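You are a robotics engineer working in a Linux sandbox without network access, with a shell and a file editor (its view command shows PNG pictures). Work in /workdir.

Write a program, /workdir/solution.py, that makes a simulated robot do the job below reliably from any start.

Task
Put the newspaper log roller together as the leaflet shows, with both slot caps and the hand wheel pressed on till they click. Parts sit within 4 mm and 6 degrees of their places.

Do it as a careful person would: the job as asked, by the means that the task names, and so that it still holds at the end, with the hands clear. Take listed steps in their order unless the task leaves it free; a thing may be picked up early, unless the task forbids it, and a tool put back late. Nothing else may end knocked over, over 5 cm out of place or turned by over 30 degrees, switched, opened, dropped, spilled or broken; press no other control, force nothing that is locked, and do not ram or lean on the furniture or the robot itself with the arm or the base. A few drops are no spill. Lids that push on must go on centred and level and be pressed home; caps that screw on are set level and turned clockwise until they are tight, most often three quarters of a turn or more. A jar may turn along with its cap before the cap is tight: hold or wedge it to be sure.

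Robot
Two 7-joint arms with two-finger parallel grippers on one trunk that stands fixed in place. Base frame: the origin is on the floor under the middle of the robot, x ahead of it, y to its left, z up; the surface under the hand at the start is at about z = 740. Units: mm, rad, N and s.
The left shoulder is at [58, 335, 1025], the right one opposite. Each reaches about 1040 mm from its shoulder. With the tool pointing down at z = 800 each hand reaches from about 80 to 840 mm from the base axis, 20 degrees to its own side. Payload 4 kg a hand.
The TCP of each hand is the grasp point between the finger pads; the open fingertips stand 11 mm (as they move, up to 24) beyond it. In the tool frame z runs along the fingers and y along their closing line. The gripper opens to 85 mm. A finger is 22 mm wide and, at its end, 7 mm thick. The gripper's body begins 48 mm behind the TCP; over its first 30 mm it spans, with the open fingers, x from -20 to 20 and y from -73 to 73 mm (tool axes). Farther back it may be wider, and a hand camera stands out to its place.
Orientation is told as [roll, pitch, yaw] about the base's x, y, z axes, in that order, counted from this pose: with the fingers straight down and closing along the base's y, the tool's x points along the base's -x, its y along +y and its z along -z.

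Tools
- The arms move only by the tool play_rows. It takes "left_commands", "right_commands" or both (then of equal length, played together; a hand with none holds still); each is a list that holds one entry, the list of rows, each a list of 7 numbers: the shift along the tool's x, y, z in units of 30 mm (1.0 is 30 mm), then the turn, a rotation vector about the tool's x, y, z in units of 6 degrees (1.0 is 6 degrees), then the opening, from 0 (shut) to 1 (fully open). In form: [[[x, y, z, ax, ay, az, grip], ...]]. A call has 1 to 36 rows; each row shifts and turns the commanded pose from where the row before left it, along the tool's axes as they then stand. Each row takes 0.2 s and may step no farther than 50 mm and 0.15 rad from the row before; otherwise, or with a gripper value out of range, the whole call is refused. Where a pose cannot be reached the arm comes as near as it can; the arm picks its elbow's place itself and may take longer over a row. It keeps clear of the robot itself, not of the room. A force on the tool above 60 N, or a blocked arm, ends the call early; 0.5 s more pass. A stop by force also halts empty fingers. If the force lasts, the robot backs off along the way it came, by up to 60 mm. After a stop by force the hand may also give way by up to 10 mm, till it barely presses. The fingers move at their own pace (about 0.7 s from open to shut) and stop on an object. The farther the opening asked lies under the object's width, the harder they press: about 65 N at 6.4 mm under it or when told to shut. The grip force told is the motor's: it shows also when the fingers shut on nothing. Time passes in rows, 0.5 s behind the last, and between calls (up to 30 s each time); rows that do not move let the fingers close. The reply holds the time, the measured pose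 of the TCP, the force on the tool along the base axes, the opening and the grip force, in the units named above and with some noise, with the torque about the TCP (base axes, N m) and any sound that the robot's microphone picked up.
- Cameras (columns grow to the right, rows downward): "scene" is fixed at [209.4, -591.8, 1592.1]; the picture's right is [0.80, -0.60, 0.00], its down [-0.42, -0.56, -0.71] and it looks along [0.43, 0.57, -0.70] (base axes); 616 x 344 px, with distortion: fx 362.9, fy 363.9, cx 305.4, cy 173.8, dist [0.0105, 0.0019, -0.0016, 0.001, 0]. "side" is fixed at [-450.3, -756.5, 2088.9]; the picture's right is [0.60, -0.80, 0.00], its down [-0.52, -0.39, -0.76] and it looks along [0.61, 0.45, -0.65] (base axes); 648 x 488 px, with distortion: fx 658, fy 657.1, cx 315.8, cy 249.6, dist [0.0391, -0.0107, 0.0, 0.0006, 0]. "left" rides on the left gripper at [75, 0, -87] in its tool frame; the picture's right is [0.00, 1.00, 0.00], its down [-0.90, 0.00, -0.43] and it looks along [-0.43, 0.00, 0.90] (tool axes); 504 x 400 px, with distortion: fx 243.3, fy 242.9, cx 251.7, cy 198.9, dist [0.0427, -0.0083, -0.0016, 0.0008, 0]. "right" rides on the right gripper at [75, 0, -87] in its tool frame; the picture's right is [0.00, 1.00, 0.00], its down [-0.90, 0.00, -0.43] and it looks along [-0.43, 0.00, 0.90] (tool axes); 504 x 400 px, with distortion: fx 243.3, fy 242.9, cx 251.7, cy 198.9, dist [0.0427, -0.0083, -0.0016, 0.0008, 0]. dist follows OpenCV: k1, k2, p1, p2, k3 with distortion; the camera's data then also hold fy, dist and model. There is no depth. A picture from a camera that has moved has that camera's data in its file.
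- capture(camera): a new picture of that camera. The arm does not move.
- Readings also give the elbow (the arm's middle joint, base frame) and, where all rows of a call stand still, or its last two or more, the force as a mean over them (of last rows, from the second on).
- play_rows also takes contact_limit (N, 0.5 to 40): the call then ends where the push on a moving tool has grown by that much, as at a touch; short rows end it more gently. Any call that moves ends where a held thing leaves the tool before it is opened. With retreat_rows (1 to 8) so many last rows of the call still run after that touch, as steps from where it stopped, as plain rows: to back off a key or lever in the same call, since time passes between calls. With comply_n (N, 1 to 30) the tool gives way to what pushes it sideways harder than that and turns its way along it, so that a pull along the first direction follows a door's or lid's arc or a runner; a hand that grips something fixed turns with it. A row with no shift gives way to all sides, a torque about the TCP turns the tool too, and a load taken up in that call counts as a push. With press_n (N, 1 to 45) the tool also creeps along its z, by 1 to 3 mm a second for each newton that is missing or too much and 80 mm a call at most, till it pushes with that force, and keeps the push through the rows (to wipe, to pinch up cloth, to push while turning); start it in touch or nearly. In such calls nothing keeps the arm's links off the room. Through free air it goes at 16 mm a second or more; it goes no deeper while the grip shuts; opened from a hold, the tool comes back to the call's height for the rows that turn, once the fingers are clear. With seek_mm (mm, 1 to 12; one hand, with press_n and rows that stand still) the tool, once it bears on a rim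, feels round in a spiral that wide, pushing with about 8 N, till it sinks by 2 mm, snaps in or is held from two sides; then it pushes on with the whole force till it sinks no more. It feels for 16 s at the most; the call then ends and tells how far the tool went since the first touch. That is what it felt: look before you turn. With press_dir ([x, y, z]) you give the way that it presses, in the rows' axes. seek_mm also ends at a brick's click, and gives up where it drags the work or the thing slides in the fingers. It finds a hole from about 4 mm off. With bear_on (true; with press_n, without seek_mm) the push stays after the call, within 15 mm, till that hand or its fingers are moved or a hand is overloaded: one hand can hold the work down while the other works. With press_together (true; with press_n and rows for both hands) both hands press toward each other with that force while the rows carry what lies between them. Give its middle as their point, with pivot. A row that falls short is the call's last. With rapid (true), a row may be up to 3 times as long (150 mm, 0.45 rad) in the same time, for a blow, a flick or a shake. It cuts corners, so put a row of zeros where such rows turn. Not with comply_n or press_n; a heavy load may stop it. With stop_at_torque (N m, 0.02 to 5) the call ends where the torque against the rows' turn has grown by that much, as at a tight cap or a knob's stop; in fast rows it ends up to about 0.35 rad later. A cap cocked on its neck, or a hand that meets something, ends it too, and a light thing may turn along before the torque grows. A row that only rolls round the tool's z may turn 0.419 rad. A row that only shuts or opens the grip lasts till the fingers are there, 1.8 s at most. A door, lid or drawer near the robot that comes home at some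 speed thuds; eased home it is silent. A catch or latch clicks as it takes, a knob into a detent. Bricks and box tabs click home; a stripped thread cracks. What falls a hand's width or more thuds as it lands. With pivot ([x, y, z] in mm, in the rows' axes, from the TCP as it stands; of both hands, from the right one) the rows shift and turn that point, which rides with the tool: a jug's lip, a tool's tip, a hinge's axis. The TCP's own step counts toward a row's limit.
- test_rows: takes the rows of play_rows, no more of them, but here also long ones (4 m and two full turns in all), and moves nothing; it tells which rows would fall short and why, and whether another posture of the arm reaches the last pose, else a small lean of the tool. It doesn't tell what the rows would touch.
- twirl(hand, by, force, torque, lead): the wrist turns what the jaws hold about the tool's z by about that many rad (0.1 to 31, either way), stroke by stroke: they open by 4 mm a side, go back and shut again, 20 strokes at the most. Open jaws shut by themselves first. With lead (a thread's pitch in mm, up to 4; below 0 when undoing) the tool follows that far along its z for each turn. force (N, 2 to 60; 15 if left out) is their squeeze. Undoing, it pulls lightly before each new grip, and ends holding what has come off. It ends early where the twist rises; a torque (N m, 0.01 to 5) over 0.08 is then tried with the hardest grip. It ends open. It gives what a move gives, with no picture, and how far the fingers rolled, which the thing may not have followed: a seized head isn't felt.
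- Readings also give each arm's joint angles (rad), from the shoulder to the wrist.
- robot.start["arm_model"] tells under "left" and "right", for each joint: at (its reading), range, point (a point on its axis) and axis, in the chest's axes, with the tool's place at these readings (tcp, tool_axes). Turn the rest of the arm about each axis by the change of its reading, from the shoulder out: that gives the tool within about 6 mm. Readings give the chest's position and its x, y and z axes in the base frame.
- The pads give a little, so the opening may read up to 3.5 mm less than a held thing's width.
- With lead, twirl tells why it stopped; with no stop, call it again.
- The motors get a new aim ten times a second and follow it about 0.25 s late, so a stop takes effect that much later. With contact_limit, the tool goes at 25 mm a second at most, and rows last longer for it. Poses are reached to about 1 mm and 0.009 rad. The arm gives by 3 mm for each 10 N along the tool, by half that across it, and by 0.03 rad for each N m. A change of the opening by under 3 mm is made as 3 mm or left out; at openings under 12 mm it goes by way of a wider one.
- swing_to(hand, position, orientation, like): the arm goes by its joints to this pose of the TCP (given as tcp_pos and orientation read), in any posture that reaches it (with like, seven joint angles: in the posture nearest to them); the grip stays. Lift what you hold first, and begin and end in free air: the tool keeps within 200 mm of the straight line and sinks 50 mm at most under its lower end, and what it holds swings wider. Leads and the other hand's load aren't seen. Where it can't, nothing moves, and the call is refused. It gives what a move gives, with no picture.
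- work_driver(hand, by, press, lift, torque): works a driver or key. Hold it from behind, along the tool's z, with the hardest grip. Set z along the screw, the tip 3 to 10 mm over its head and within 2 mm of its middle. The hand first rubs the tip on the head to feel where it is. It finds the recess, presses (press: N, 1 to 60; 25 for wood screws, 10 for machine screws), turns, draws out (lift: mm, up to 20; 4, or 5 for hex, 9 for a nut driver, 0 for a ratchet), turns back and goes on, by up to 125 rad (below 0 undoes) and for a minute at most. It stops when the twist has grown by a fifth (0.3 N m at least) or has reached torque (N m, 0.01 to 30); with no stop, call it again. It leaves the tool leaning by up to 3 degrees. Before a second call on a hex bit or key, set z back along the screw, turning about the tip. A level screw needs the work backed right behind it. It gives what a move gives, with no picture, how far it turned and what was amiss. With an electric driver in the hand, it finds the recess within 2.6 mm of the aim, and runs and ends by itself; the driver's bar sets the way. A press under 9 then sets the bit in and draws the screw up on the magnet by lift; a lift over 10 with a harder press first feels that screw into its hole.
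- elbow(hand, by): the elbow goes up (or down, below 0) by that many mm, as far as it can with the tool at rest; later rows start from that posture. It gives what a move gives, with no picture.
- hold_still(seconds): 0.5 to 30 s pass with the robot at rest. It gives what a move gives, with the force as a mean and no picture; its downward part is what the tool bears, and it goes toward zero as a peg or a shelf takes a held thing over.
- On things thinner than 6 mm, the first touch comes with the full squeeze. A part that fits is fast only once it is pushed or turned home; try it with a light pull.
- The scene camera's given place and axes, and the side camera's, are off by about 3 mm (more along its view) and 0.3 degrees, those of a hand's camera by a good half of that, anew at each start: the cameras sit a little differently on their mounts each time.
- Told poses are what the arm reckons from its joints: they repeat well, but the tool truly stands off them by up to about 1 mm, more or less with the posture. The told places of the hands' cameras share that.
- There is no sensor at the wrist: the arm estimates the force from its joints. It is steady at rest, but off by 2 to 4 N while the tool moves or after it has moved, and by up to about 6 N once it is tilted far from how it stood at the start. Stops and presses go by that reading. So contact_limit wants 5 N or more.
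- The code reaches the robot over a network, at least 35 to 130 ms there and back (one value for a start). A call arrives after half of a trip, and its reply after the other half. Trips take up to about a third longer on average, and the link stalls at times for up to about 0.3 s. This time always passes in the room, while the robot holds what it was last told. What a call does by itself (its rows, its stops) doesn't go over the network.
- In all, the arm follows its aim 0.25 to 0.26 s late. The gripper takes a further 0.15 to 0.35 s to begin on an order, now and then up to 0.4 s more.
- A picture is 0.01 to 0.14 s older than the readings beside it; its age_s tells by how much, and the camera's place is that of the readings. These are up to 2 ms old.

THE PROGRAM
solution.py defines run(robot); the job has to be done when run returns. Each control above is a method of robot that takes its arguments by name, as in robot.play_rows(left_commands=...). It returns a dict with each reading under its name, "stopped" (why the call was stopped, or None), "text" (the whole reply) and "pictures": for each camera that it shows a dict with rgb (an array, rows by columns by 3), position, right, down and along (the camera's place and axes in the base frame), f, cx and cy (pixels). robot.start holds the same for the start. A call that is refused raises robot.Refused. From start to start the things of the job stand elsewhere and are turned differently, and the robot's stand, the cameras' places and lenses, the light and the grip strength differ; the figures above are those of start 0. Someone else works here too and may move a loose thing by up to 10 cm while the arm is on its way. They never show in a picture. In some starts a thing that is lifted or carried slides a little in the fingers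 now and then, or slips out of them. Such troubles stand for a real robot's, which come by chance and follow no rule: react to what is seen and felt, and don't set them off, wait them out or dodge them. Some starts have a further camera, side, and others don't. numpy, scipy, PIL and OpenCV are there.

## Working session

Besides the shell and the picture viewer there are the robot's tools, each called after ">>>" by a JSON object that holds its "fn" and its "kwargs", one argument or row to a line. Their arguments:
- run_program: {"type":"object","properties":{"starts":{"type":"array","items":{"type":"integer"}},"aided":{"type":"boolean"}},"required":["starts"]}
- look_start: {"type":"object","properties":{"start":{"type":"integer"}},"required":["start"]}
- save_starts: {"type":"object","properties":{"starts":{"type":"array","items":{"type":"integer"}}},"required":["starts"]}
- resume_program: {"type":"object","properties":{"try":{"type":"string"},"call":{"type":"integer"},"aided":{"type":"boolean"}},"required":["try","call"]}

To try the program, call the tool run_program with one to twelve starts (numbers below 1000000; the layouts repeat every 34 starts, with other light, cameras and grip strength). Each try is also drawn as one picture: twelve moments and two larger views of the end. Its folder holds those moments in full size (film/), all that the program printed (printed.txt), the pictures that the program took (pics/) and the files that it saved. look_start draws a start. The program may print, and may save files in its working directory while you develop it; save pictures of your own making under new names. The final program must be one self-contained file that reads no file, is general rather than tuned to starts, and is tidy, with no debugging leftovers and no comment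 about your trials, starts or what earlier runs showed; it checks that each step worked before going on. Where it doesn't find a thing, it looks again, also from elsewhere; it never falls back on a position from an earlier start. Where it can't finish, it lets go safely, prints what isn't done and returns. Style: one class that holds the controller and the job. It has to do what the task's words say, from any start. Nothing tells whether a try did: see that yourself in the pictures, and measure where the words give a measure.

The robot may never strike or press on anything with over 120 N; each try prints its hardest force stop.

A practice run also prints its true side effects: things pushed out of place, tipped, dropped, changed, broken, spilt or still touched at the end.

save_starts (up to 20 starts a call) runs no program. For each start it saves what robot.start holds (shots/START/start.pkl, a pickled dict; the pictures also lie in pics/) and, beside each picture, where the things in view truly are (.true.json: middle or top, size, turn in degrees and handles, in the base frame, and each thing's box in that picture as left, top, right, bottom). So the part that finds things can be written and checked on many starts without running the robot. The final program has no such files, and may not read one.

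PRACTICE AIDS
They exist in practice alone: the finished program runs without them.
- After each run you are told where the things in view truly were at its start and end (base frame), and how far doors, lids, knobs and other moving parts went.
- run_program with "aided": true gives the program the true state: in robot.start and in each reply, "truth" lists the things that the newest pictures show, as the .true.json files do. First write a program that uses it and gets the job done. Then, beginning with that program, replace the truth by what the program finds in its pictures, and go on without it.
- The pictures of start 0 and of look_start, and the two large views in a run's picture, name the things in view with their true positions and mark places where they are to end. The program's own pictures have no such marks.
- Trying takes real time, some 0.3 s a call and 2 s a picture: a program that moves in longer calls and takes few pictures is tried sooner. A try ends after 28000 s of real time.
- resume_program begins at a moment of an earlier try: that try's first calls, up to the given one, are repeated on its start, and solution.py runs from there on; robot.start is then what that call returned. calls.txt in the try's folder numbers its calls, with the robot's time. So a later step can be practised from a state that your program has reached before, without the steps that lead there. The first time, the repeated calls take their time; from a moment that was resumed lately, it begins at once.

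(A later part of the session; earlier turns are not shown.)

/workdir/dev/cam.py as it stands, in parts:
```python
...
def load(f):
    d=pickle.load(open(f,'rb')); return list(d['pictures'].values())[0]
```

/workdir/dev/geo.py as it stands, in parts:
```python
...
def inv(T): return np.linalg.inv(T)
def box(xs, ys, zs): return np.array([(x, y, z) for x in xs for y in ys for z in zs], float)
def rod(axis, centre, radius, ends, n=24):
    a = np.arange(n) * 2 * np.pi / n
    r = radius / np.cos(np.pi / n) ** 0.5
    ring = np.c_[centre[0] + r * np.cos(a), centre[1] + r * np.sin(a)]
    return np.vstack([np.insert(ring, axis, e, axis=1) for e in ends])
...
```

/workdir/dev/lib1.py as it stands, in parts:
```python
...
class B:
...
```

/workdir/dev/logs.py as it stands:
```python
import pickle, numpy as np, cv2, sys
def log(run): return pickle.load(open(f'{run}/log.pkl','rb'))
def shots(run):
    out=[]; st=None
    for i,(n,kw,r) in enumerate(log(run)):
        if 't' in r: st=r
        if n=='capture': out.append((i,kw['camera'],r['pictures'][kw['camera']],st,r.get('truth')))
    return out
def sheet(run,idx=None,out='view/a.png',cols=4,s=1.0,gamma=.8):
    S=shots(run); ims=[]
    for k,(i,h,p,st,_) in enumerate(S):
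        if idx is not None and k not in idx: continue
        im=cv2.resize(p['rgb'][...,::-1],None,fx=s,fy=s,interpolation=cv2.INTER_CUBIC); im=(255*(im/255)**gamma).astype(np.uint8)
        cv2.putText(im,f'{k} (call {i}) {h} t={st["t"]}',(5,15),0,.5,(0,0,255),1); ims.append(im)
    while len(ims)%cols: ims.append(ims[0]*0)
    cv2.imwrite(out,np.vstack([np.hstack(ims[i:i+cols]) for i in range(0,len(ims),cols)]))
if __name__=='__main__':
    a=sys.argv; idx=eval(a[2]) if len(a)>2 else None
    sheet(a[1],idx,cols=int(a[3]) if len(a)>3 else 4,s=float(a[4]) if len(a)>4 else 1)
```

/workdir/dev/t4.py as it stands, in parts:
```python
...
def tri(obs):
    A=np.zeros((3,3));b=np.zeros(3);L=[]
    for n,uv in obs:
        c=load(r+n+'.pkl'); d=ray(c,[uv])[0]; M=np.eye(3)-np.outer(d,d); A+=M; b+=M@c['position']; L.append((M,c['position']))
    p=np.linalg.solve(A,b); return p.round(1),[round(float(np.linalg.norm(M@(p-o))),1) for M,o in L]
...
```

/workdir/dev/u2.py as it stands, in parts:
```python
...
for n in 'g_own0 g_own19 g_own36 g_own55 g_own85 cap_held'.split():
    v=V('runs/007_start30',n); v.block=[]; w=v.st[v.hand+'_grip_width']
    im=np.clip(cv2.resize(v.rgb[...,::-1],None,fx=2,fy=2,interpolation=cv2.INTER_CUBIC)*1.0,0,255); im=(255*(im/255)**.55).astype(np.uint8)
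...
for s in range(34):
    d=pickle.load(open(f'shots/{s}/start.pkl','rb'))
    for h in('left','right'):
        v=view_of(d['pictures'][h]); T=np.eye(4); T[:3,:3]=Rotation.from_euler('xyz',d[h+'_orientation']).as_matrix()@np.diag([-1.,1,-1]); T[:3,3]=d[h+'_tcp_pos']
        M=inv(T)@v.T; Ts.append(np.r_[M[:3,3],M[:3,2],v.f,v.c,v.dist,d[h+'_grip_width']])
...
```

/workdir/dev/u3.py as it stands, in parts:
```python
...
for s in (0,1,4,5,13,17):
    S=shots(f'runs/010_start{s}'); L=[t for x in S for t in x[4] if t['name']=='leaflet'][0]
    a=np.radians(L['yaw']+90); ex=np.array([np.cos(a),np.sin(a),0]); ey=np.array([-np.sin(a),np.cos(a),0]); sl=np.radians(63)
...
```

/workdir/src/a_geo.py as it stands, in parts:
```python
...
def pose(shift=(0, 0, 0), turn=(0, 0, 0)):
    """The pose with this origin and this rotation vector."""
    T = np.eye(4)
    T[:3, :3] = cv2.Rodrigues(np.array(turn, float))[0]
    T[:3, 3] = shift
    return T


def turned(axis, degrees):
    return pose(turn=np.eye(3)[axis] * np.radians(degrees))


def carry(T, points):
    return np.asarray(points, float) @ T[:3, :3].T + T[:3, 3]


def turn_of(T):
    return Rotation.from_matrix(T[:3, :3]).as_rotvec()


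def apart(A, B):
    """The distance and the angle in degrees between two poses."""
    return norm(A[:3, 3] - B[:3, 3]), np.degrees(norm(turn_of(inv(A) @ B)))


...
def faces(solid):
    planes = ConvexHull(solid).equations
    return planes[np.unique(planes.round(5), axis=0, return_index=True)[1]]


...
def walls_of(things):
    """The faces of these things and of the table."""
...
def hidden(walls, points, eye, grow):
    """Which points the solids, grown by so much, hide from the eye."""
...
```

View /workdir/view/a.png

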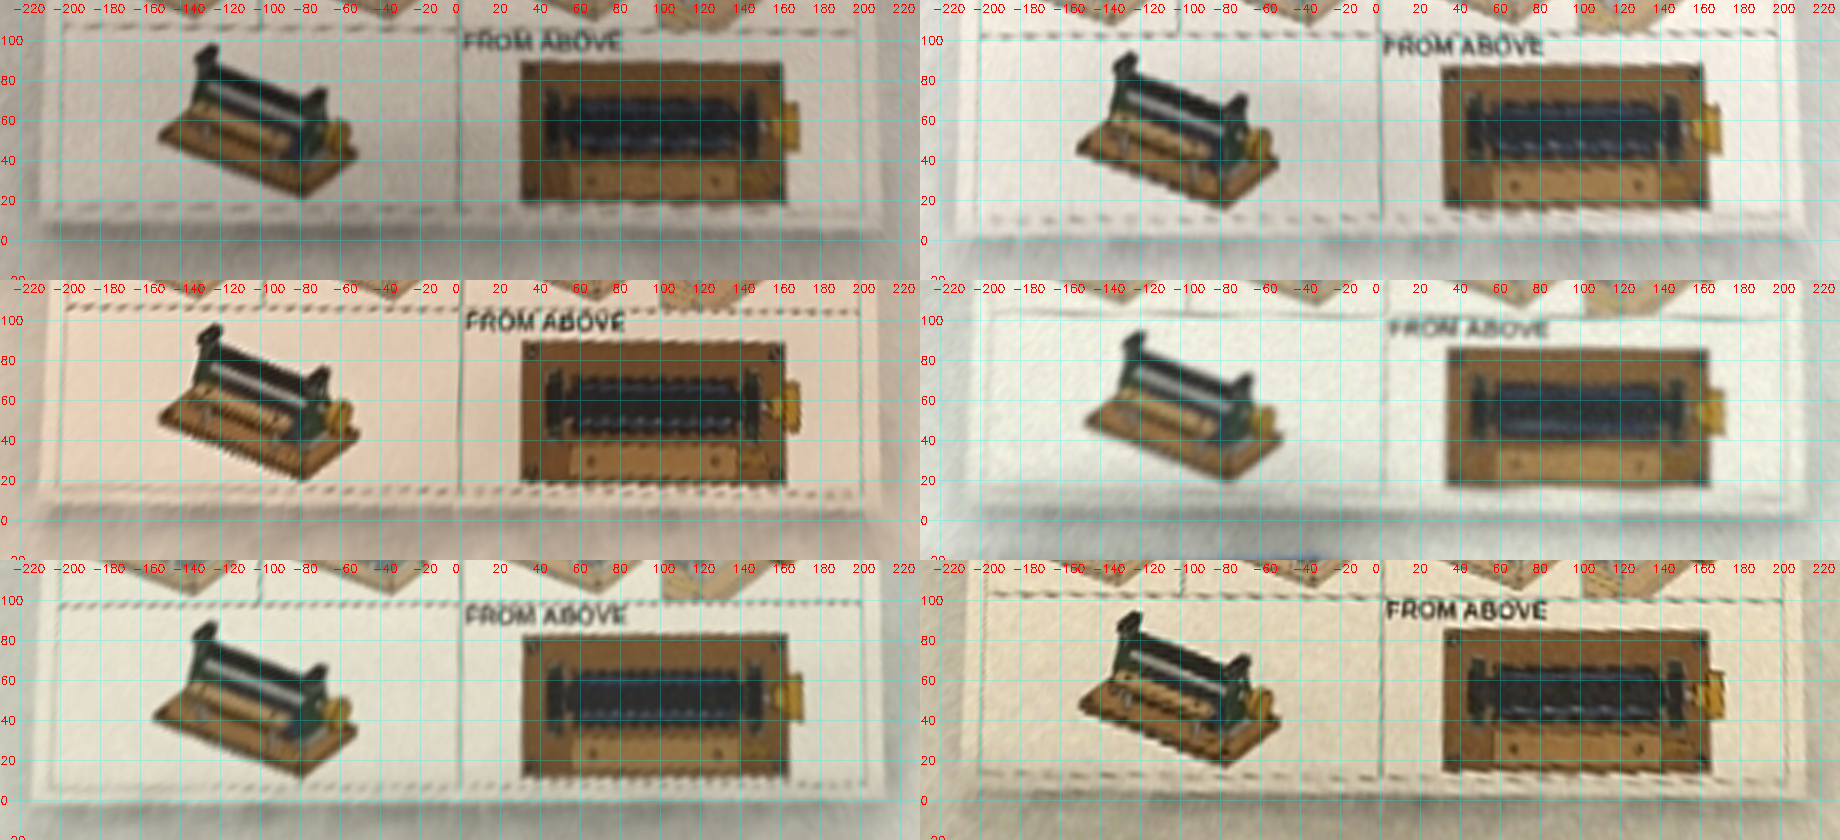

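```bash
cd /workdir; cat > src/b_parts.py <<'E'

# The things of the job, each in the axes that it has on the finished machine:
# x away from the robot, y along the shafts to the left, z up.

def cheek_solids():
    solids = [box((-35, 35), (-6, 6), (-60, -4))]
    for s in (1, -1):
        solids.append(np.vstack([box((s * 6.3, s * 35), (-6, 6), (-4,)), box((s * 6.3, s * 20), (-6, 6), (25,))]))
        solids.append(box((s * 6.3, s * 20), (-6, 6), (25, 60)))
    return solids


def base_shape():
    trim = rim((32.4, 95.6), (29, 91.3), (16, 21))
    for s in (1, -1):
        trim += rim((39.3, 10.3), (35.5, 6.5), (16, 36), s * 112)
        trim += [rod(2, (-60, s * 70), 8, (16, 60)), rod(2, (-60, s * 70), 4, (60, 76))]
        trim += [rod(2, (x, s * 138.2), 7, (16, 17), 16) for x in (-72, 57.3)]
    return shape([box((-84.7, 69.4), (-149.6, 149.6), (0, 16))], trim, step=4)


def leaflet_shape():
    """The leaflet's stand, known by the two large pictures at the foot of its sheet."""
    sheet = pose((-96.5, 0, 0)) @ turned(1, -63)
    pictures = ([(16, -32), (16, -163), (86, -163), (86, -32)],
                [(48, 151), (16, 79), (39, 51), (71, 69), (95, 125)])
    body = [carry(sheet, [(*corner, z) for corner in outline for z in (0, -1.5)]) for outline in pictures]
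    stand = np.vstack([box((-95.5, 96.5), (-210, 210), (0,)), box((39,), (-210, 210), (264,))])
    return shape(body, [stand], step=8)


def lie(height, turn=np.eye(4), rest=None):
    """A way to lie: the height of the thing's middle, its attitude, and the rest under it."""
    return Data(T=pose((0, 0, height)) @ turn, rest=rest and shape(rest, step=20))


def grip(axis, width, points, bites):
    """A way to hold: the closing axis, where the pads meet it, and how far the tips go past."""
    return Data(axis=axis, width=width, points=points, bites=bites)


def shaft_rest(top):
    return [box((-22, 28), (-80, 80), (0, 8))] + [box((-21, 21), (s * 66, s * 80), (8, top)) for s in (1, -1)]


SAME = np.eye(4)
HALF_TURN = [SAME, turned(2, 180)]
ROUND = [turned(1, 15 * k) for k in range(24)]
ON_SIDE, ON_FACE, ON_BACK, UPSIDE_DOWN = turned(1, 90), turned(0, -90), turned(0, 90), turned(1, 180)

BASE = Data(name='base', colour='wood', shape=base_shape(), lies=[lie(0)], twins=[SAME])
LEAFLET = Data(name='leaflet', colour='print', shape=leaflet_shape(), lies=[lie(0)], twins=[SAME])
TROUGH = Data(
    name='water trough', colour='blue', twins=HALF_TURN,
    shape=shape(rim((27.5, 90.5), (25.5, 88.5), (-12, 14)) + [box((-27.5, 27.5), (-90.5, 90.5), (-14, -12))]),
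    lies=[lie(14), lie(14, UPSIDE_DOWN), lie(27.5, ON_SIDE)],
    grips=[grip(0, 55, [(0, y, 5) for y in (0, -30, 30)], (10, 5))])
CHEEK = Data(
    name='side cheek', colour='green', twins=HALF_TURN, shape=shape(cheek_solids()),
    lies=[lie(68, rest=[box((-45, 45), (-22, 22), (0, 8)), box((-42, 42), (-13, 13), (8, 26))]),
          lie(60), lie(6, ON_BACK), lie(35, ON_SIDE)],
    grips=[grip(1, 12, [(0, 0, 45)], (14, 7))])
SPINDLE = Data(
    name='winding spindle', colour='steel', twins=ROUND,
    shape=shape([rod(1, (0, 0), 11, (-104.4, 104.4)), rod(1, (0, 0), 6, (104.4, 121)),
                 rod(1, (0, 0), 6, (-148.5, -104.4))], [rod(1, (0, 0), 9, (-134.7, -131.4))]),
    lies=[lie(19, rest=shaft_rest(19)), lie(11)],
    grips=[grip(0, 22, [(0, y, 0) for y in (0, -15, 15)], (7,))])
ROLLER = Data(
    name='pressure roller', colour='dark', twins=[a @ b for a in HALF_TURN for b in ROUND],
    shape=shape([rod(1, (0, 0), 16, (-104.4, 104.4))], [rod(1, (0, 0), 6, (s * 104.4, s * 121.8)) for s in (1, -1)]),
    lies=[lie(24, rest=shaft_rest(24)), lie(16)],
    grips=[grip(0, 32, [(0, y, 0) for y in (0, -15, 15)], (8,))])
CAP = Data(
    name='slot cap', colour='dark', twins=HALF_TURN, shape=shape([box((-23.5, 23.5), (-9.5, 9.5), (-8, 8))], step=2),
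    lies=[lie(8), lie(9.5, ON_BACK), lie(23.5, ON_SIDE)],
    grips=[grip(1, 19, [(0, 0, 2)], (7, 3)), grip(0, 47, [(0, 0, 2)], (7, 3))])
BOARD = Data(
    name='feed board', colour='wood', twins=[a @ b for a in HALF_TURN for b in (SAME, UPSIDE_DOWN)],
    shape=shape([box((-18, 18), (-95, 95), (-6, 6))], holes=[rod(2, (0, s * 70), 4.3, (-6.1, 6.1)) for s in (1, -1)]),
    lies=[lie(6), lie(18, ON_SIDE)],
    grips=[grip(0, 36, [(0, y, 2) for y in (0, -30, 30)], (4, 1))])
WHEEL = Data(
    name='hand wheel', colour='yellow', twins=ROUND,
    shape=shape([rod(1, (0, 0), 26, (-16, 1), 32), rod(1, (0, 0), 12, (1, 16))], holes=[rod(1, (0, 0), 7.5, (8, 16.1))]),
    lies=[lie(32, rest=[box((-35, 35), (-42, 28), (0, 8)), box((-25, 25), (-24, 8), (8, 18))]),
          lie(16, ON_BACK), lie(16, ON_FACE), lie(26)],
    grips=[grip(0, 52, [(0, -7.5, 0)], (10, 6))])


def thing_at(kind, T):
    return Data(kind=kind, shape=kind.shape, T=T)


# The gripper, in the tool's axes

CAMERA = np.array([75.0, 0.0, -87.0])


def tip_reach(opening):
    """How far the fingertips stand beyond the TCP."""
    return 11 + 53.9 * (np.sqrt(1 - ((opening / 2 - 5.1) / 57) ** 2) - 0.755)


@lru_cache(None)
def gripper_shape(opening):
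    """What the gripper hides from its own camera."""
    tip, half = tip_reach(opening), opening / 2
    solids = [np.vstack([box((-20, 20), (-20, 20), (-53,)), box((-38, 38), (-34, 34), (-70, -160))])]
    for s in (1, -1):
        def slab(x, ys, zs):
            return box((-x, x), s * np.array(ys), zs)
        solids += [slab(11, (half, half + 6.5), (tip - 37.5, tip)),
                   np.vstack([slab(7, (half + 6, half + 11), (tip - 7,)), slab(13, (half + 2, half + 13), (tip - 40, tip - 50))]),
                   np.vstack([slab(13, (half + 2, half + 13), (tip - 50,)), slab(20, (5, 22), (-80,))]),
                   np.vstack([slab(13, (half + 10, half + 31), (tip - 44, tip - 52)),
                              slab(13, (25, 60 + opening / 7), (-62 - opening / 5, -90))])]
    return Data(solids=solids, planes=[faces(solid) for solid in solids])


def pad_shape(opening, grow=(0, 0, 0, 0, 0)):
    """The two finger pads, by which a hand camera is calibrated."""
    tip, half = tip_reach(opening) + grow[0], opening / 2 + grow[1]
    x, thick, long = 11 + grow[2], 6.5 + grow[3], 37.5 + grow[4]
    return shape([np.vstack([box((-x, x), (s * half, s * (half + thick)), (tip - long, tip - 3)),
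                             box((3 - x, x - 3), (s * half, s * (half + thick)), (tip,))]) for s in (1, -1)], step=1.5)

E
cat > src/c_vision.py <<'E'

# Seeing

def colours_of(image):
    """The picture scaled to the table's white, and a mask for each colour of the things."""
    logs = np.log(image + 5)
    tint = logs[..., :2] - logs[..., 1:]
    light = image.mean(2)
    plain = (light > 0.7 * np.percentile(light, 90)) & (np.abs(tint[..., 0] - np.median(tint[light > np.percentile(light, 85)][:, 0])) < 0.05)
    image = image / np.median(image[plain], axis=0)
    logs = np.log(image + 0.02)
    red, yellow, light = logs[..., 0] - logs[..., 1], logs[..., 1] - logs[..., 2], image.mean(2)
    grey = (np.abs(red) < 0.09) & (np.abs(yellow) < 0.16)
    around = cv2.medianBlur(np.clip(150 * light, 0, 255).astype(np.uint8), 61) / 150
    return image * 200, dict(
        blue=(yellow < -0.14) & (red < -0.06),
        green=(red < -0.09) & (yellow > 0.08),
        yellow=(yellow > 0.68) & (red > 0.05),
        wood=(red > 0.09) & (yellow > 0.2) & (yellow < 0.7),
        dark=(light < 0.5) & (np.abs(red) < 0.13) & (np.abs(yellow) < 0.2),
        steel=grey & (light > 0.33) & (np.abs(light - np.maximum(around, 0.8)) > 0.1),
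        print=light < 0.6)


def view_of(picture, tool, opening, mount):
    """A hand camera's picture with all that is needed to measure in it."""
    T = np.eye(4)
    T[:3] = np.column_stack([picture[key] for key in ('right', 'down', 'along', 'position')])
    T[:3, :3] = Rotation.from_matrix(T[:3, :3]).as_matrix()
    image, colours = colours_of(cv2.GaussianBlur(picture['rgb'].astype(np.float32), (0, 0), 0.7))
    return Data(T=T @ mount, image=image, colours=colours, size=np.array(image.shape[1::-1]),
                focus=np.array([picture['f'], picture.get('fy', picture['f'])]),
                centre=np.array([picture['cx'], picture['cy']]), lens=picture.get('dist', np.zeros(5)),
                gripper=Data(shape=gripper_shape(round(opening)), T=tool))


def project(view, points):
    local = (points - view.T[:3, 3]) @ view.T[:3, :3]
    x, y = np.clip(local[:, :2] / np.maximum(local[:, 2:], 1e-3), -1.6, 1.6).T
    k1, k2, p1, p2, k3 = view.lens
    r2 = x * x + y * y
    scale = 1 + r2 * (k1 + r2 * (k2 + r2 * k3))
    return np.c_[x * scale + 2 * p1 * x * y + p2 * (r2 + 2 * x * x),
                 y * scale + 2 * p2 * x * y + p1 * (r2 + 2 * y * y)] * view.focus + view.centre


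def on_level(view, pixel, z):
    """Where the ray of this pixel meets the level z."""
    bent = (np.asarray(pixel) - view.centre) / view.focus
    ray = view.T[:3, :3] @ [*bent / (1 + view.lens[0] * bent @ bent), 1]
    return view.T[:3, 3] + ray * (z - view.T[2, 3]) / min(ray[2], -0.05)


def in_sight(view, points, others):
    """The indices of the points that lie in the picture, with none of these things before them."""
    pixels = project(view, points)
    index = np.flatnonzero(((pixels > 3) & (pixels < view.size - 4)).all(1))
    if not len(index):
        return index
    eye, middle = view.T[:3, 3], points[index].mean(0)
    spread, way = norm(points[index] - middle, axis=1).max(), middle - eye
    near = [view.gripper] if view.gripper else []
    for thing in others:
        offset = carry(thing.T, thing.shape.centre) - eye
        if norm(offset - way * np.clip(offset @ way / (way @ way), 0, 1)) < spread + thing.shape.radius:
            near.append(thing)
    return index[~hidden(walls_of(near), points[index], eye, 0.8)]


def edges_in_sight(view, thing, others, outline_only=False):
    """The edge samples that the camera should see: points, directions and weights."""
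    model = thing.shape
    eye = carry(inv(thing.T), view.T[:3, 3])
    first, second = (((eye - model.points) * normal).sum(1) > 0 for normal in model.normals)
    index = np.flatnonzero(np.where(model.smooth | outline_only, first ^ second, first | second))
    index = index[in_sight(view, carry(thing.T, model.points[index]), [t for t in others if t is not thing])]
    index = index[~hidden(model.walls, model.points[index], eye, -0.02)]
    return carry(thing.T, model.points[index]), model.along[index] @ thing.T[:3, :3].T, model.weight[index]


def find_edges(view, points, along, reach):
    """For each edge sample: its pixel and normal, the offset to the nearest clear edge, and its strength."""
    pixels = project(view, points)
    tangent = project(view, points + 0.2 * along) - pixels
    tangent /= norm(tangent, axis=1, keepdims=True) + 1e-9
    normal = tangent[:, ::-1] * [1, -1]
    steps = np.arange(-reach - 1, reach + 1.01, 0.5)
    line = pixels[:, None] + steps[:, None] * normal[:, None]
    profile = sum(cv2.remap(view.image, (line + side * tangent[:, None]).astype(np.float32), None, cv2.INTER_LINEAR,
                            borderMode=cv2.BORDER_REPLICATE) for side in (-1.2, 0, 1.2)) / 3
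    slope, steps = norm(profile[:, 2:] - profile[:, :-2], axis=2), steps[1:-1]
    peaks = (slope[:, 1:-1] >= slope[:, :-2]) & (slope[:, 1:-1] > slope[:, 2:])
    merit = peaks * np.minimum(slope[:, 1:-1], 25) * np.exp(-0.5 * (steps[1:-1] / (0.6 * reach)) ** 2)
    best, rows = merit.argmax(1) + 1, np.arange(len(points))
    before, top, after = (slope[rows, best + k] for k in (-1, 0, 1))
    offset = steps[best] + 0.25 * (before - after) / np.minimum(before - 2 * top + after, -1e-6)
    found = merit.max(1) > 0
    return pixels, normal, offset * found, top * found


def freedom(members, frame, mm, degrees):
    """Lets these things or views move together, by about so much along and round a frame's axes.

    Without a frame each moves in its own axes.
    """
    return Data(members=[(m, SAME if frame is None else inv(m.T) @ frame) for m in members],
                sigma=np.r_[np.broadcast_to(mm, 3), np.radians(np.broadcast_to(degrees, 3))] + 1e-6)


def lying(thing, height=0.4, tilt=0.1):
    """The freedom of a thing that lies on something level."""
    return freedom([thing], pose(thing.T[:3, 3]), (20, 20, height), (tilt, tilt, 15))


def fit(pairs, freedoms, others, reaches=(4, 3, 2, 2, 1.5)):
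    """Moves things and views till each pair of a view and a thing agrees in its edges."""
    sigma = np.concatenate([f.sigma for f in freedoms])
    moved = np.zeros(len(sigma))
    for reach in reaches:
        matrix, vector = np.diag(1 / sigma ** 2), -moved / sigma ** 2
        for view, thing in pairs:
            points, along, weight = edges_in_sight(view, thing, others)
            if len(points) < 3:
                continue
            pixels, normal, offset, strength = find_edges(view, points, along, reach)
            weight = weight * np.clip((strength - 2.5) / 10, 0, 1) / (1 + (offset / (0.3 * reach)) ** 2) ** 2
            slope = np.column_stack([((project(view, points + step) - pixels) * normal).sum(1) / 0.01
                                     for step in 0.01 * np.eye(3)])
            rows = np.zeros((len(points), len(sigma)))
            for k, free in enumerate(freedoms):
                for member, local in free.members:
                    if member is thing or member is view:
                        frame = member.T @ local
                        effect = np.c_[slope @ frame[:3, :3], np.cross(points - frame[:3, 3], slope) @ frame[:3, :3]]
                        rows[:, 6 * k:6 * k + 6] += effect if member is thing else -effect
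            matrix += rows.T @ (rows * weight[:, None])
            vector += rows.T @ (weight * offset)
        step = np.linalg.solve(matrix, vector)
        moved += step
        for free, change in zip(freedoms, step.reshape(-1, 6)):
            for member, local in free.members:
                member.T = member.T @ local @ pose(change[:3], change[3:]) @ inv(local)
    return moved.reshape(-1, 6)


def evidence(thing, views, others):
    """How much of the thing these views show, and the shares of its colour and outline found there."""
    others = [t for t in others if t is not thing]
    core = carry(thing.T, thing.shape.core)
    seen = coloured = outline = found = 0
    for view in views:
        index = in_sight(view, core, others)
        if len(index) < 5:
            continue
        columns, rows = project(view, core[index]).round().astype(int).T
        seen += len(index)
        coloured += view.colours[thing.kind.colour][rows, columns].sum()
        points, along, weight = edges_in_sight(view, thing, others, outline_only=True)
        if len(points):
            _, _, offset, strength = find_edges(view, points, along, 2)
            outline += weight.sum()
            found += (weight * np.clip((strength - 2.5) / 4, 0, 1) * np.clip(2 - np.abs(offset) / 0.75, 0, 1)).sum()
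    colour, edges = coloured / max(seen, 1), found / max(outline, 1)
    return Data(seen=seen / len(core), colour=colour, edges=edges, score=colour * edges)


def silhouette(view, solids, T, origin=(0, 0), size=None):
    canvas = np.zeros(tuple(view.size if size is None else size)[::-1], np.uint8)
    for solid in solids:
        corners = ((project(view, carry(T, solid)) - origin) * 16).astype(np.int32)
        cv2.fillConvexPoly(canvas, cv2.convexHull(corners), 1, cv2.LINE_8, 4)
    return canvas


def colour_map(view, colour, others):
    """+1 where the picture has this colour, -1 where not, and 0 where a known thing is."""
    known = silhouette(view, view.gripper.shape.solids, view.gripper.T)
    for thing in others:
        known |= silhouette(view, thing.shape.solids, thing.T)
    return (2 * view.colours[colour].astype(np.float32) - 1) * (cv2.dilate(known, np.ones((5, 5))) == 0)


def template(view, model, T):
    """Weights that add up to 1 on a colour map that shows the model alone, and their top left pixel."""
    pixels = project(view, carry(T, np.vstack(model.body)))
    origin = np.floor(pixels.min(0)).astype(int) - 5
    inside = silhouette(view, model.body, T, origin, np.ceil(pixels.max(0)).astype(int) + 6 - origin)
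    border = cv2.dilate(inside, np.ones((9, 9), np.uint8)) - inside
    return (0.65 * inside / max(inside.sum(), 1) - 0.35 * border / max(border.sum(), 1)).astype(np.float32), origin


def guesses(kind, view, others):
    """Rough poses in which a thing of this kind would explain a patch of its colour."""
    signs = colour_map(view, kind.colour, others)
    patches = cv2.morphologyEx((signs > 0).astype(np.uint8), cv2.MORPH_OPEN, np.ones((3, 3)))
    _, _, stats, middles = cv2.connectedComponentsWithStats(cv2.dilate(patches, np.ones((3, 3))))
    margin = 400
    signs = np.pad(signs, margin)
    extent = np.ptp(np.vstack(kind.shape.body), axis=0)
    step = np.clip(30 * np.sort(extent)[1] / extent.max(), 4, 12)
    both_ways = any(apart(twin, HALF_TURN[1])[1] < 1 for twin in kind.twins)
    result = []
    for (left, top, width, height, area), middle in zip(stats[1:], middles[1:]):
        for way in kind.lies:
            spot = on_level(view, middle, TABLE + carry(way.T, kind.shape.centre)[2])
            if not all(low < c < high for c, (low, high) in zip(spot, TABLE_AREA)):
                continue
            for yaw in np.arange(0, 180 if both_ways and way.T[2, 2] else 360, step):
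                T = turned(2, yaw) @ way.T
                T[:3, 3] = spot - T[:3, :3] @ kind.shape.centre
                weights, origin = template(view, kind.shape, T)
                if area < 0.15 * (weights > 0).sum() or max(weights.shape) > margin:
                    break
                slack = np.minimum(np.abs([width, height] - np.array(weights.shape[::-1])) // 2 + 12, 100)
                x, y = np.maximum(origin - slack + margin, 0)
                window = signs[y:y + weights.shape[0] + 2 * slack[1], x:x + weights.shape[1] + 2 * slack[0]]
                _, score, _, at = cv2.minMaxLoc(cv2.matchTemplate(window, weights, cv2.TM_CCORR))
                if score > 0.3:
                    pixel = project(view, spot[None])[0] + np.add(at, (x, y)) - margin - origin
                    T[:3, 3] += on_level(view, pixel, spot[2]) - spot
                    result.append(Data(kind=kind, shape=kind.shape, T=T, way=way, score=score))
    return result


def mismatch(kind, A, B):
    """The distance and the least angle between two poses of a thing, counting its look-alike attitudes."""
    relative = A[:3, :3].T @ B[:3, :3]
    best = max(np.trace(relative @ twin[:3, :3]) for twin in kind.twins)
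    return norm(A[:3, 3] - B[:3, 3]), np.degrees(np.arccos(np.clip((best - 1) / 2, -1, 1)))


def find(kind, views, others):
    """The best supported thing of this kind in these views besides the known ones, or None."""
    rough = sorted((g for view in views for g in guesses(kind, view, others)), key=lambda g: -g.score)
    tried, best = [], None
    for guess in rough:
        if any(way is guess.way and np.less(mismatch(kind, T, guess.T), (7, 10)).all() for way, T in tried):
            continue
        tried.append((guess.way, guess.T))
        fit([(view, guess) for view in views], [lying(guess)], others, (6, 4, 3, 2, 1.5))
        proof = evidence(guess, views, others)
        guess.score, guess.proof = proof.score * min(1, proof.seen / 0.6), proof
        if best is None or guess.score > best.score:
            best = guess
        if len(tried) >= 14:
            break
    return best

E
cat > dev/v1.py <<'E'
import sys,time; sys.path.insert(0,'dev')
from logs import *
exec(''.join(open(f'src/{n}.py').read() for n in ('a_geo','b_parts','c_vision')))
DOWN=np.diag([-1.,1,-1])
def tool_of(st,h):
    T=pose(st[h+'_tcp_pos']); T[:3,:3]=Rotation.from_euler('xyz',st[h+'_orientation']).as_matrix()@DOWN; return T
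def views_of(run,idx=None,mount=None):
    out=[]
    for k,(i,h,p,st,tr) in enumerate(shots(run)):
        if idx is not None and k not in idx: continue
        v=view_of(p,tool_of(st,h),st[h+'_grip_width'],np.eye(4) if mount is None else mount[h]); v.hand=h; v.truth=tr; v.rgb=p['rgb']; v.st=st; out.append(v)
    return out
def draw(v,things,s=2,others=None,gamma=.8):
    im=cv2.resize(v.rgb[...,::-1],None,fx=s,fy=s,interpolation=cv2.INTER_CUBIC); im=(255*(im/255)**gamma).astype(np.uint8)
    for t in things:
        P,_,_=edges_in_sight(v,t,things if others is None else others)
        if len(P):
            for u in project(v,P): cv2.circle(im,tuple(np.round(((u+.5)*s-.5)*16).astype(int)),10,(0,0,255),-1,cv2.LINE_AA,4)
    return im
def tile(ims,cols,out='view/a.png'):
    ims=list(ims)
    while len(ims)%cols: ims.append(ims[0]*0)
    cv2.imwrite(out,np.vstack([np.hstack(ims[i:i+cols]) for i in range(0,len(ims),cols)]))
def classes(v):
    im=np.zeros((*v.image.shape[:2],3),np.uint8)+230
    for k,c in dict(steel=(200,150,200),dark=(0,0,0),wood=(40,110,170),yellow=(0,230,255),green=(0,160,0),blue=(255,60,0)).items(): im[v.colours[k]]=c
    return im
if __name__=='__main__':
    ims=[]
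    for s,idx in((28,(0,3,4,5)),(4,(0,3,4,8)),(13,(1,3,6,9)),(0,(0,3,7,9))):
        ims+=[classes(v) for v in views_of(f'runs/010_start{s}',idx)]
    tile(ims,4)
E
time python3 dev/v1.py
```

```text
real	0m1.749s
user	0m1.777s
sys	0m0.134s
```

View /workdir/view/a.png

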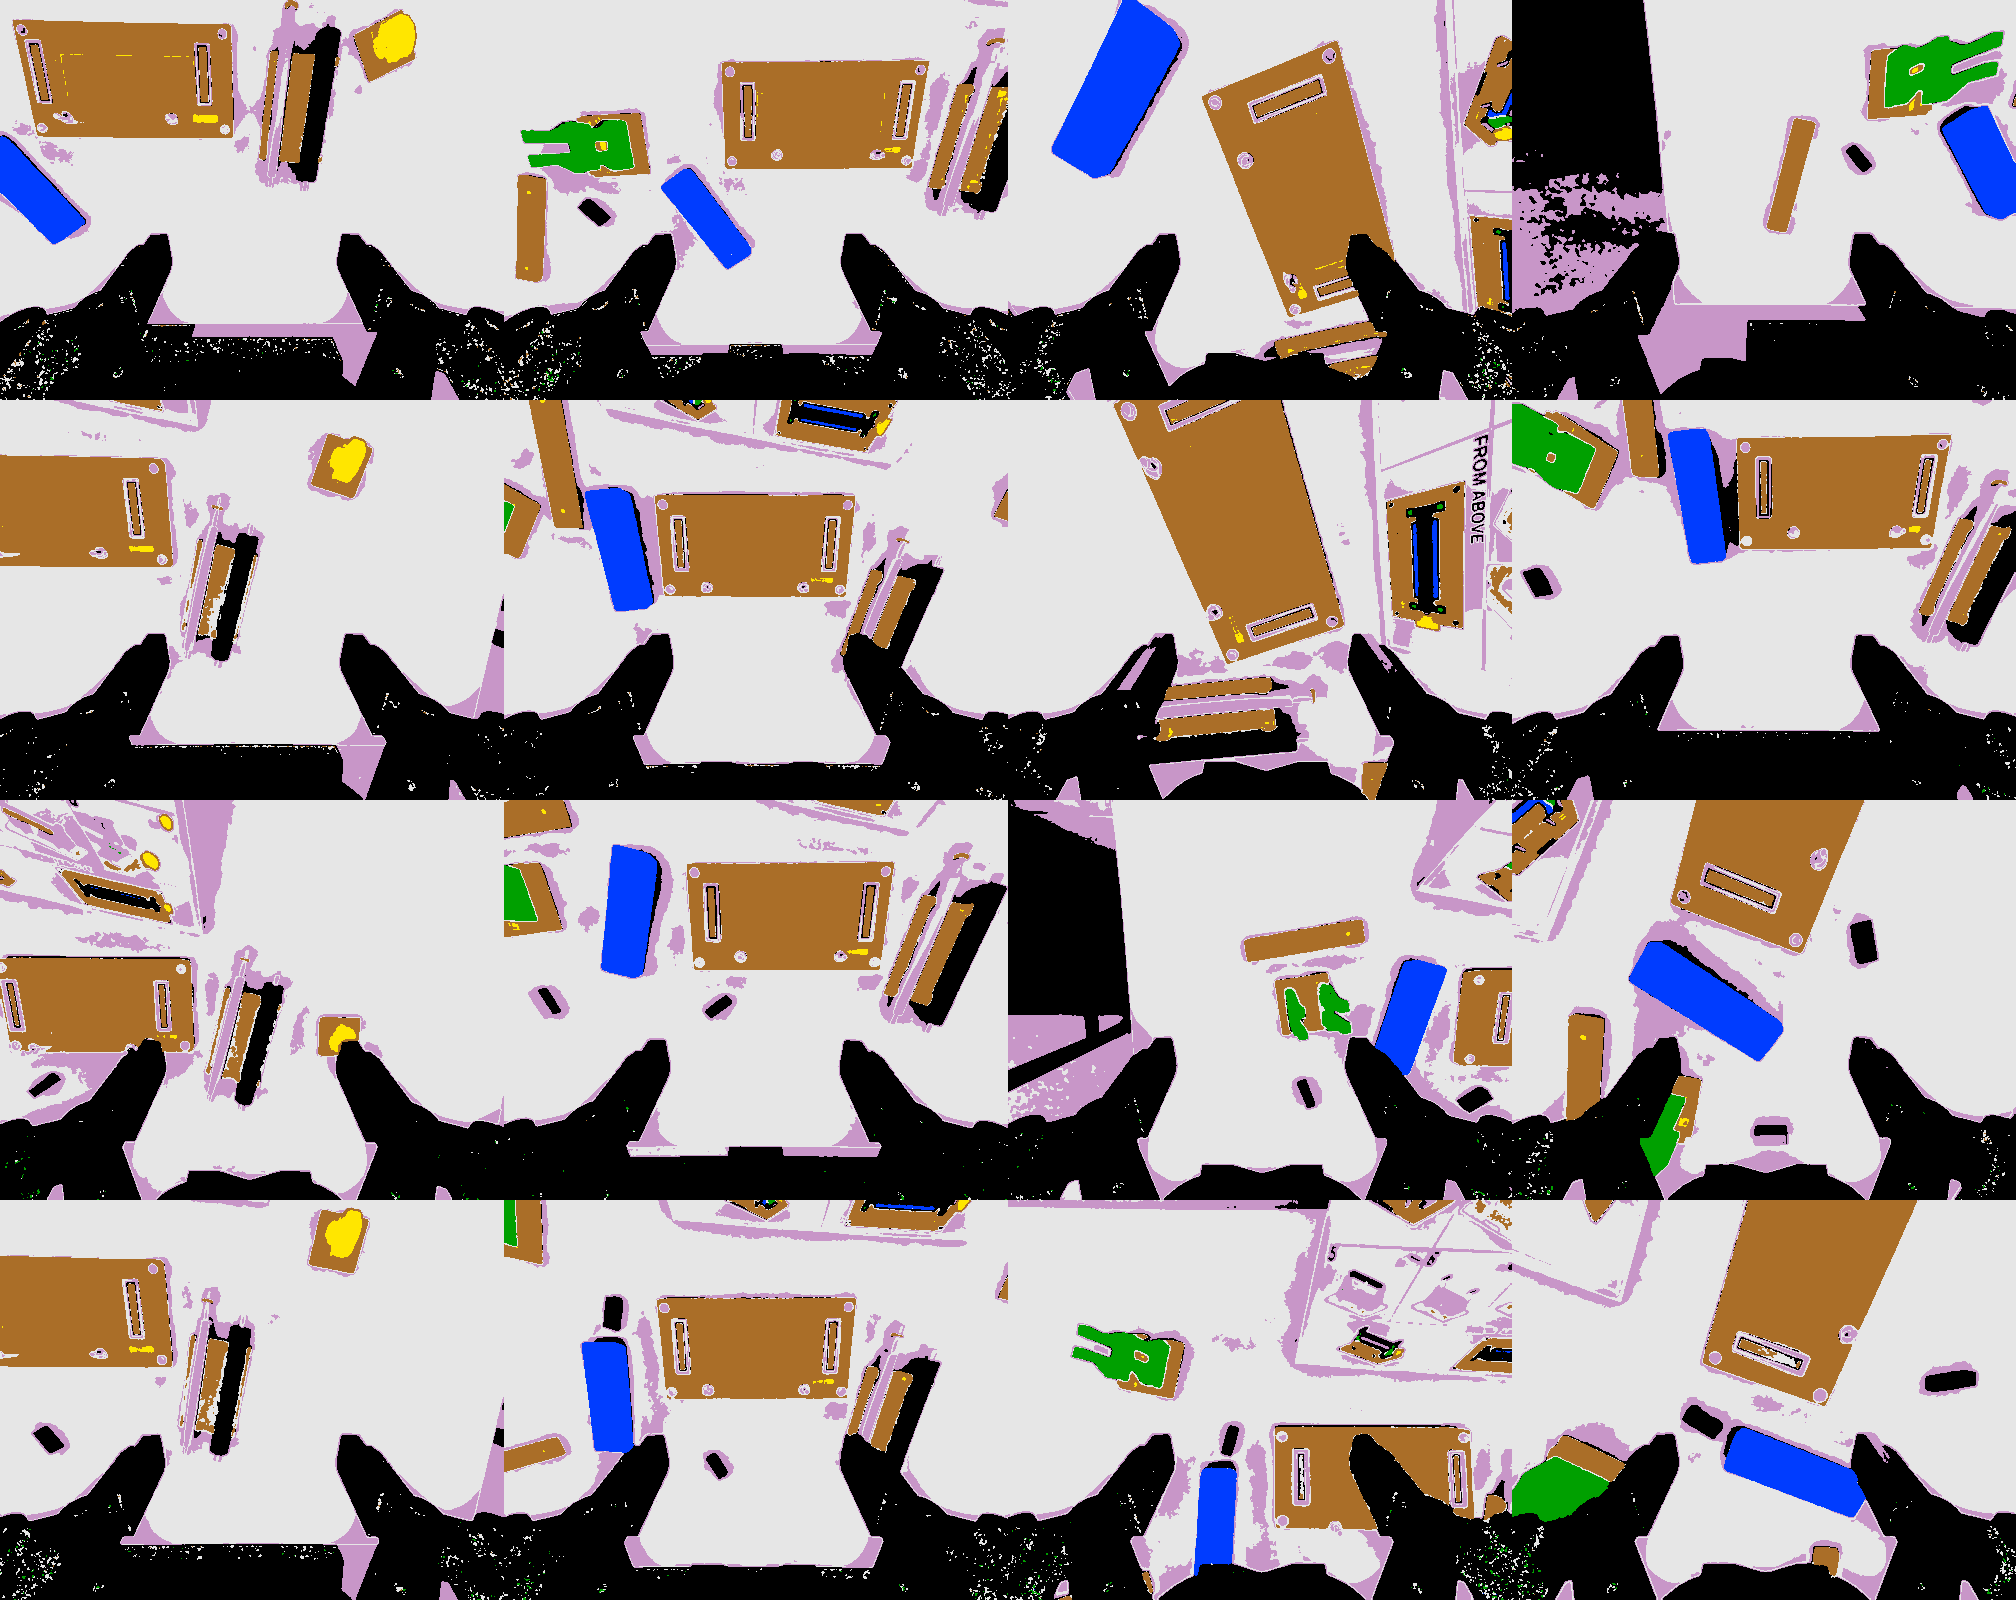

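```bash
cd /workdir; cat > dev/v2.py <<'E'
from v1 import *
def true_pose(kind,t):
    yaw=t['yaw']+(90 if kind in(TROUGH,BOARD) else 0 if kind is WHEEL else 90 if kind in(CAP,CHEEK,LEAFLET) else 180)
    T=pose(t['centre'],(0,0,np.radians(yaw)))
    if kind is SPINDLE: T=T@pose((0,14,0))
    if kind is LEAFLET: T[2,3]=740
    return T
def error(th,truth):
    c=[true_pose(th.kind,t) for t in truth if t['name']==th.kind.name]
    if not c: return None
    T=min(c,key=lambda T:norm(T[:3,3]-th.T[:3,3])); return (th.T[:3,3]-T[:3,3]).round(1).tolist(),round(mismatch(th.kind,T,th.T)[1],1)
if __name__=='__main__':
  for s in sys.argv[1:]:
    vs=views_of(f'runs/010_start{s}'); truth=[t for v in vs for t in v.truth]; things=[]; print('start',s)
    for kind in (BASE,LEAFLET,TROUGH,CHEEK,CHEEK,WHEEL,ROLLER,SPINDLE,BOARD,CAP,CAP):
        t0=time.time(); th=find(kind,vs,things)
        if th is None: print('  ',kind.name,'none'); continue
        p=th.proof; print(f'   {kind.name:16s} {time.time()-t0:4.1f}s way {kind.lies.index(th.way) if 0 else [w is th.way for w in kind.lies].index(True)} seen {p.seen:.1f} col {p.colour:.2f} edge {p.edges:.2f}',error(th,truth) or (th.T[:3,3].round(1),np.degrees(turn_of(th.T)).round(1)))
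        things.append(th)
        if th.way.rest: things.append(Data(shape=th.way.rest,T=th.T@inv(th.way.T),kind=None))
    tile([draw(v,things,1) for v in vs],4)
E
python3 dev/v2.py 0 4
```

```text
start 0
   base              6.0s way 0 seen 7.5 col 0.92 edge 0.70 (array([6.429e+02, 6.000e-01, 7.414e+02]), array([-0.1,  0. , -0. ]))
   leaflet           7.1s way 0 seen 3.7 col 0.87 edge 0.61 ([3.8, -0.4, 0.1], np.float64(2.0))
   water trough      2.2s way 0 seen 3.9 col 0.89 edge 0.56 ([2.0, -1.5, -0.3], np.float64(2.2))
   side cheek        1.0s way 0 seen 2.4 col 0.93 edge 0.67 ([1.3, -0.4, -0.1], np.float64(0.6))
   side cheek        1.1s way 0 seen 3.8 col 0.79 edge 0.59 ([2.4, -1.1, 0.3], np.float64(0.3))
   hand wheel        1.0s way 0 seen 3.0 col 1.00 edge 0.82 ([3.6, 0.1, 0.2], np.float64(0.3))
   pressure roller   3.2s way 0 seen 4.6 col 0.90 edge 0.70 ([3.6, 0.9, -0.4], np.float64(0.1))
   winding spindle  21.7s way 0 seen 1.7 col 0.70 edge 0.63 ([147.7, 887.8, -0.0], np.float64(10.7))
   feed board        1.8s way 0 seen 3.0 col 0.97 edge 0.93 ([1.1, -1.4, 0.3], np.float64(0.4))
   slot cap          1.6s way 1 seen 6.9 col 0.98 edge 0.69 ([1.7, -1.1, 0.9], np.float64(90.0))
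   slot cap          1.4s way 2 seen 1.0 col 1.00 edge 0.78 ([-184.9, 487.5, 15.5], np.float64(93.2))
start 4
   base              7.6s way 0 seen 7.5 col 0.92 edge 0.79 (array([6.429e+02, 1.000e-01, 7.411e+02]), array([-0.1,  0.1, -0. ]))
   leaflet           8.6s way 0 seen 4.4 col 0.92 edge 0.48 ([-0.1, 2.4, 0.1], np.float64(1.3))
   water trough      3.4s way 0 seen 4.0 col 0.90 edge 0.46 ([2.8, 1.1, -0.5], np.float64(2.6))
   side cheek        1.4s way 0 seen 3.8 col 0.87 edge 0.72 ([1.7, -0.9, -0.4], np.float64(0.5))
   side cheek        1.6s way 0 seen 4.3 col 0.86 edge 0.70 ([2.3, -1.0, -0.5], np.float64(0.5))
   hand wheel        0.8s way 0 seen 3.0 col 1.00 edge 0.88 ([3.9, -1.0, 0.2], np.float64(1.0))
   pressure roller   2.1s way 0 seen 4.4 col 0.95 edge 0.89 ([3.0, -0.6, -0.6], np.float64(0.0))
   winding spindle  23.6s way 1 seen 1.2 col 0.93 edge 0.47 ([-12.3, 897.1, -8.0], np.float64(165.8))
   feed board        3.2s way 0 seen 5.6 col 0.98 edge 0.72 ([2.4, 1.1, 1.0], np.float64(0.0))
   slot cap          1.3s way 1 seen 2.0 col 0.97 edge 0.73 ([1.8, -1.6, 1.4], np.float64(90.0))
   slot cap          1.2s way 0 seen 2.9 col 0.95 edge 0.73 ([3.2, -2.8, -0.1], np.float64(0.5))
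```

```bash
cd /workdir; cat > dev/v3.py <<'E'
from v1 import *
np.set_printoptions(suppress=True,precision=2,linewidth=200)
V=[]
for s in range(34):
    d=pickle.load(open(f'shots/{s}/start.pkl','rb'))
    for h in HANDS:
        v=view_of(d['pictures'][h],tool_of(d,h),85,np.eye(4)); v.rgb=d['pictures'][h]['rgb']; v.tool=v.gripper.T; v.T0=v.T.copy(); v.gripper=None; v.w=d[h+'_grip_width']; V.append(v)
def run(grow,show=False):
    X=[];R=[]
    for v in V:
        v.T=v.T0.copy(); pads=Data(shape=pad_shape(v.w,grow),T=v.tool)
        x=fit([(v,pads)],[freedom([v],None,2,.17)],[],(8,6,4,3,2,2,1.5))[0]; X.append(np.r_[x[:3],np.degrees(x[3:])])
        P,A,w=edges_in_sight(v,pads,[]); _,_,off,st=find_edges(v,P,A,1.5); R.append((w*(st>5)*np.exp(-(off/.5)**2)).sum()/w.sum()); v.pads=pads
    X=np.array(X); print(grow,'mean',X.mean(0),'sd',X.std(0),'fit',np.mean(R).round(3),np.min(R).round(2))
    if show: tile([draw(v,[v.pads],5)[1100:1600,500:2100] for v in V[:3]],1)
    return X
run((0,0,0,0,0),True)
for k in range(5):
    for d in(-.5,.5): run(tuple(np.eye(5)[k]*d))
E
python3 dev/v3.py
```

```text
(0, 0, 0, 0, 0) mean [-0.07  0.52  0.33 -0.    0.01 -0.01] sd [0.59 0.8  1.2  0.02 0.03 0.06] fit 0.477 0.14
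(np.float64(-0.5), np.float64(-0.0), np.float64(-0.0), np.float64(-0.0), np.float64(-0.0)) mean [-0.05  0.63  0.13 -0.01  0.01 -0.01] sd [0.6  0.78 1.14 0.02 0.03 0.06] fit 0.47 0.09
(np.float64(0.5), np.float64(0.0), np.float64(0.0), np.float64(0.0), np.float64(0.0)) mean [-0.1   0.42  0.47 -0.    0.01 -0.01] sd [0.6  0.77 1.17 0.02 0.03 0.05] fit 0.475 0.13
(np.float64(-0.0), np.float64(-0.5), np.float64(-0.0), np.float64(-0.0), np.float64(-0.0)) mean [-0.11  0.68  0.63 -0.01  0.    0.  ] sd [0.61 0.69 1.05 0.01 0.02 0.05] fit 0.391 0.09
(np.float64(0.0), np.float64(0.5), np.float64(0.0), np.float64(0.0), np.float64(0.0)) mean [-0.    0.35 -0.1  -0.    0.01  0.  ] sd [0.56 0.81 1.08 0.02 0.03 0.05] fit 0.469 0.13
(np.float64(-0.0), np.float64(-0.0), np.float64(-0.5), np.float64(-0.0), np.float64(-0.0)) mean [-0.06  0.73  0.38  0.01  0.01  0.  ] sd [0.58 0.71 1.14 0.02 0.03 0.05] fit 0.385 0.13
(np.float64(0.0), np.float64(0.0), np.float64(0.5), np.float64(0.0), np.float64(0.0)) mean [-0.04  0.38  0.24 -0.    0.    0.  ] sd [0.56 0.63 1.02 0.01 0.03 0.06] fit 0.337 0.17
(np.float64(-0.0), np.float64(-0.0), np.float64(-0.0), np.float64(-0.5), np.float64(-0.0)) mean [-0.08  0.64  0.33 -0.01  0.01  0.01] sd [0.59 0.73 1.11 0.02 0.03 0.05] fit 0.37 0.12
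(np.float64(0.0), np.float64(0.0), np.float64(0.0), np.float64(0.5), np.float64(0.0)) mean [-0.05  0.44  0.2   0.    0.   -0.01] sd [0.56 0.68 1.09 0.02 0.03 0.05] fit 0.358 0.18
(np.float64(-0.0), np.float64(-0.0), np.float64(-0.0), np.float64(-0.0), np.float64(-0.5)) mean [-0.09  0.44  0.48 -0.    0.01 -0.  ] sd [0.6  0.79 1.21 0.02 0.04 0.05] fit 0.489 0.13
(np.float64(0.0), np.float64(0.0), np.float64(0.0), np.float64(0.0), np.float64(0.5)) mean [-0.05  0.58  0.17 -0.01  0.   -0.01] sd [0.6  0.74 1.07 0.02 0.02 0.06] fit 0.444 0.09
```

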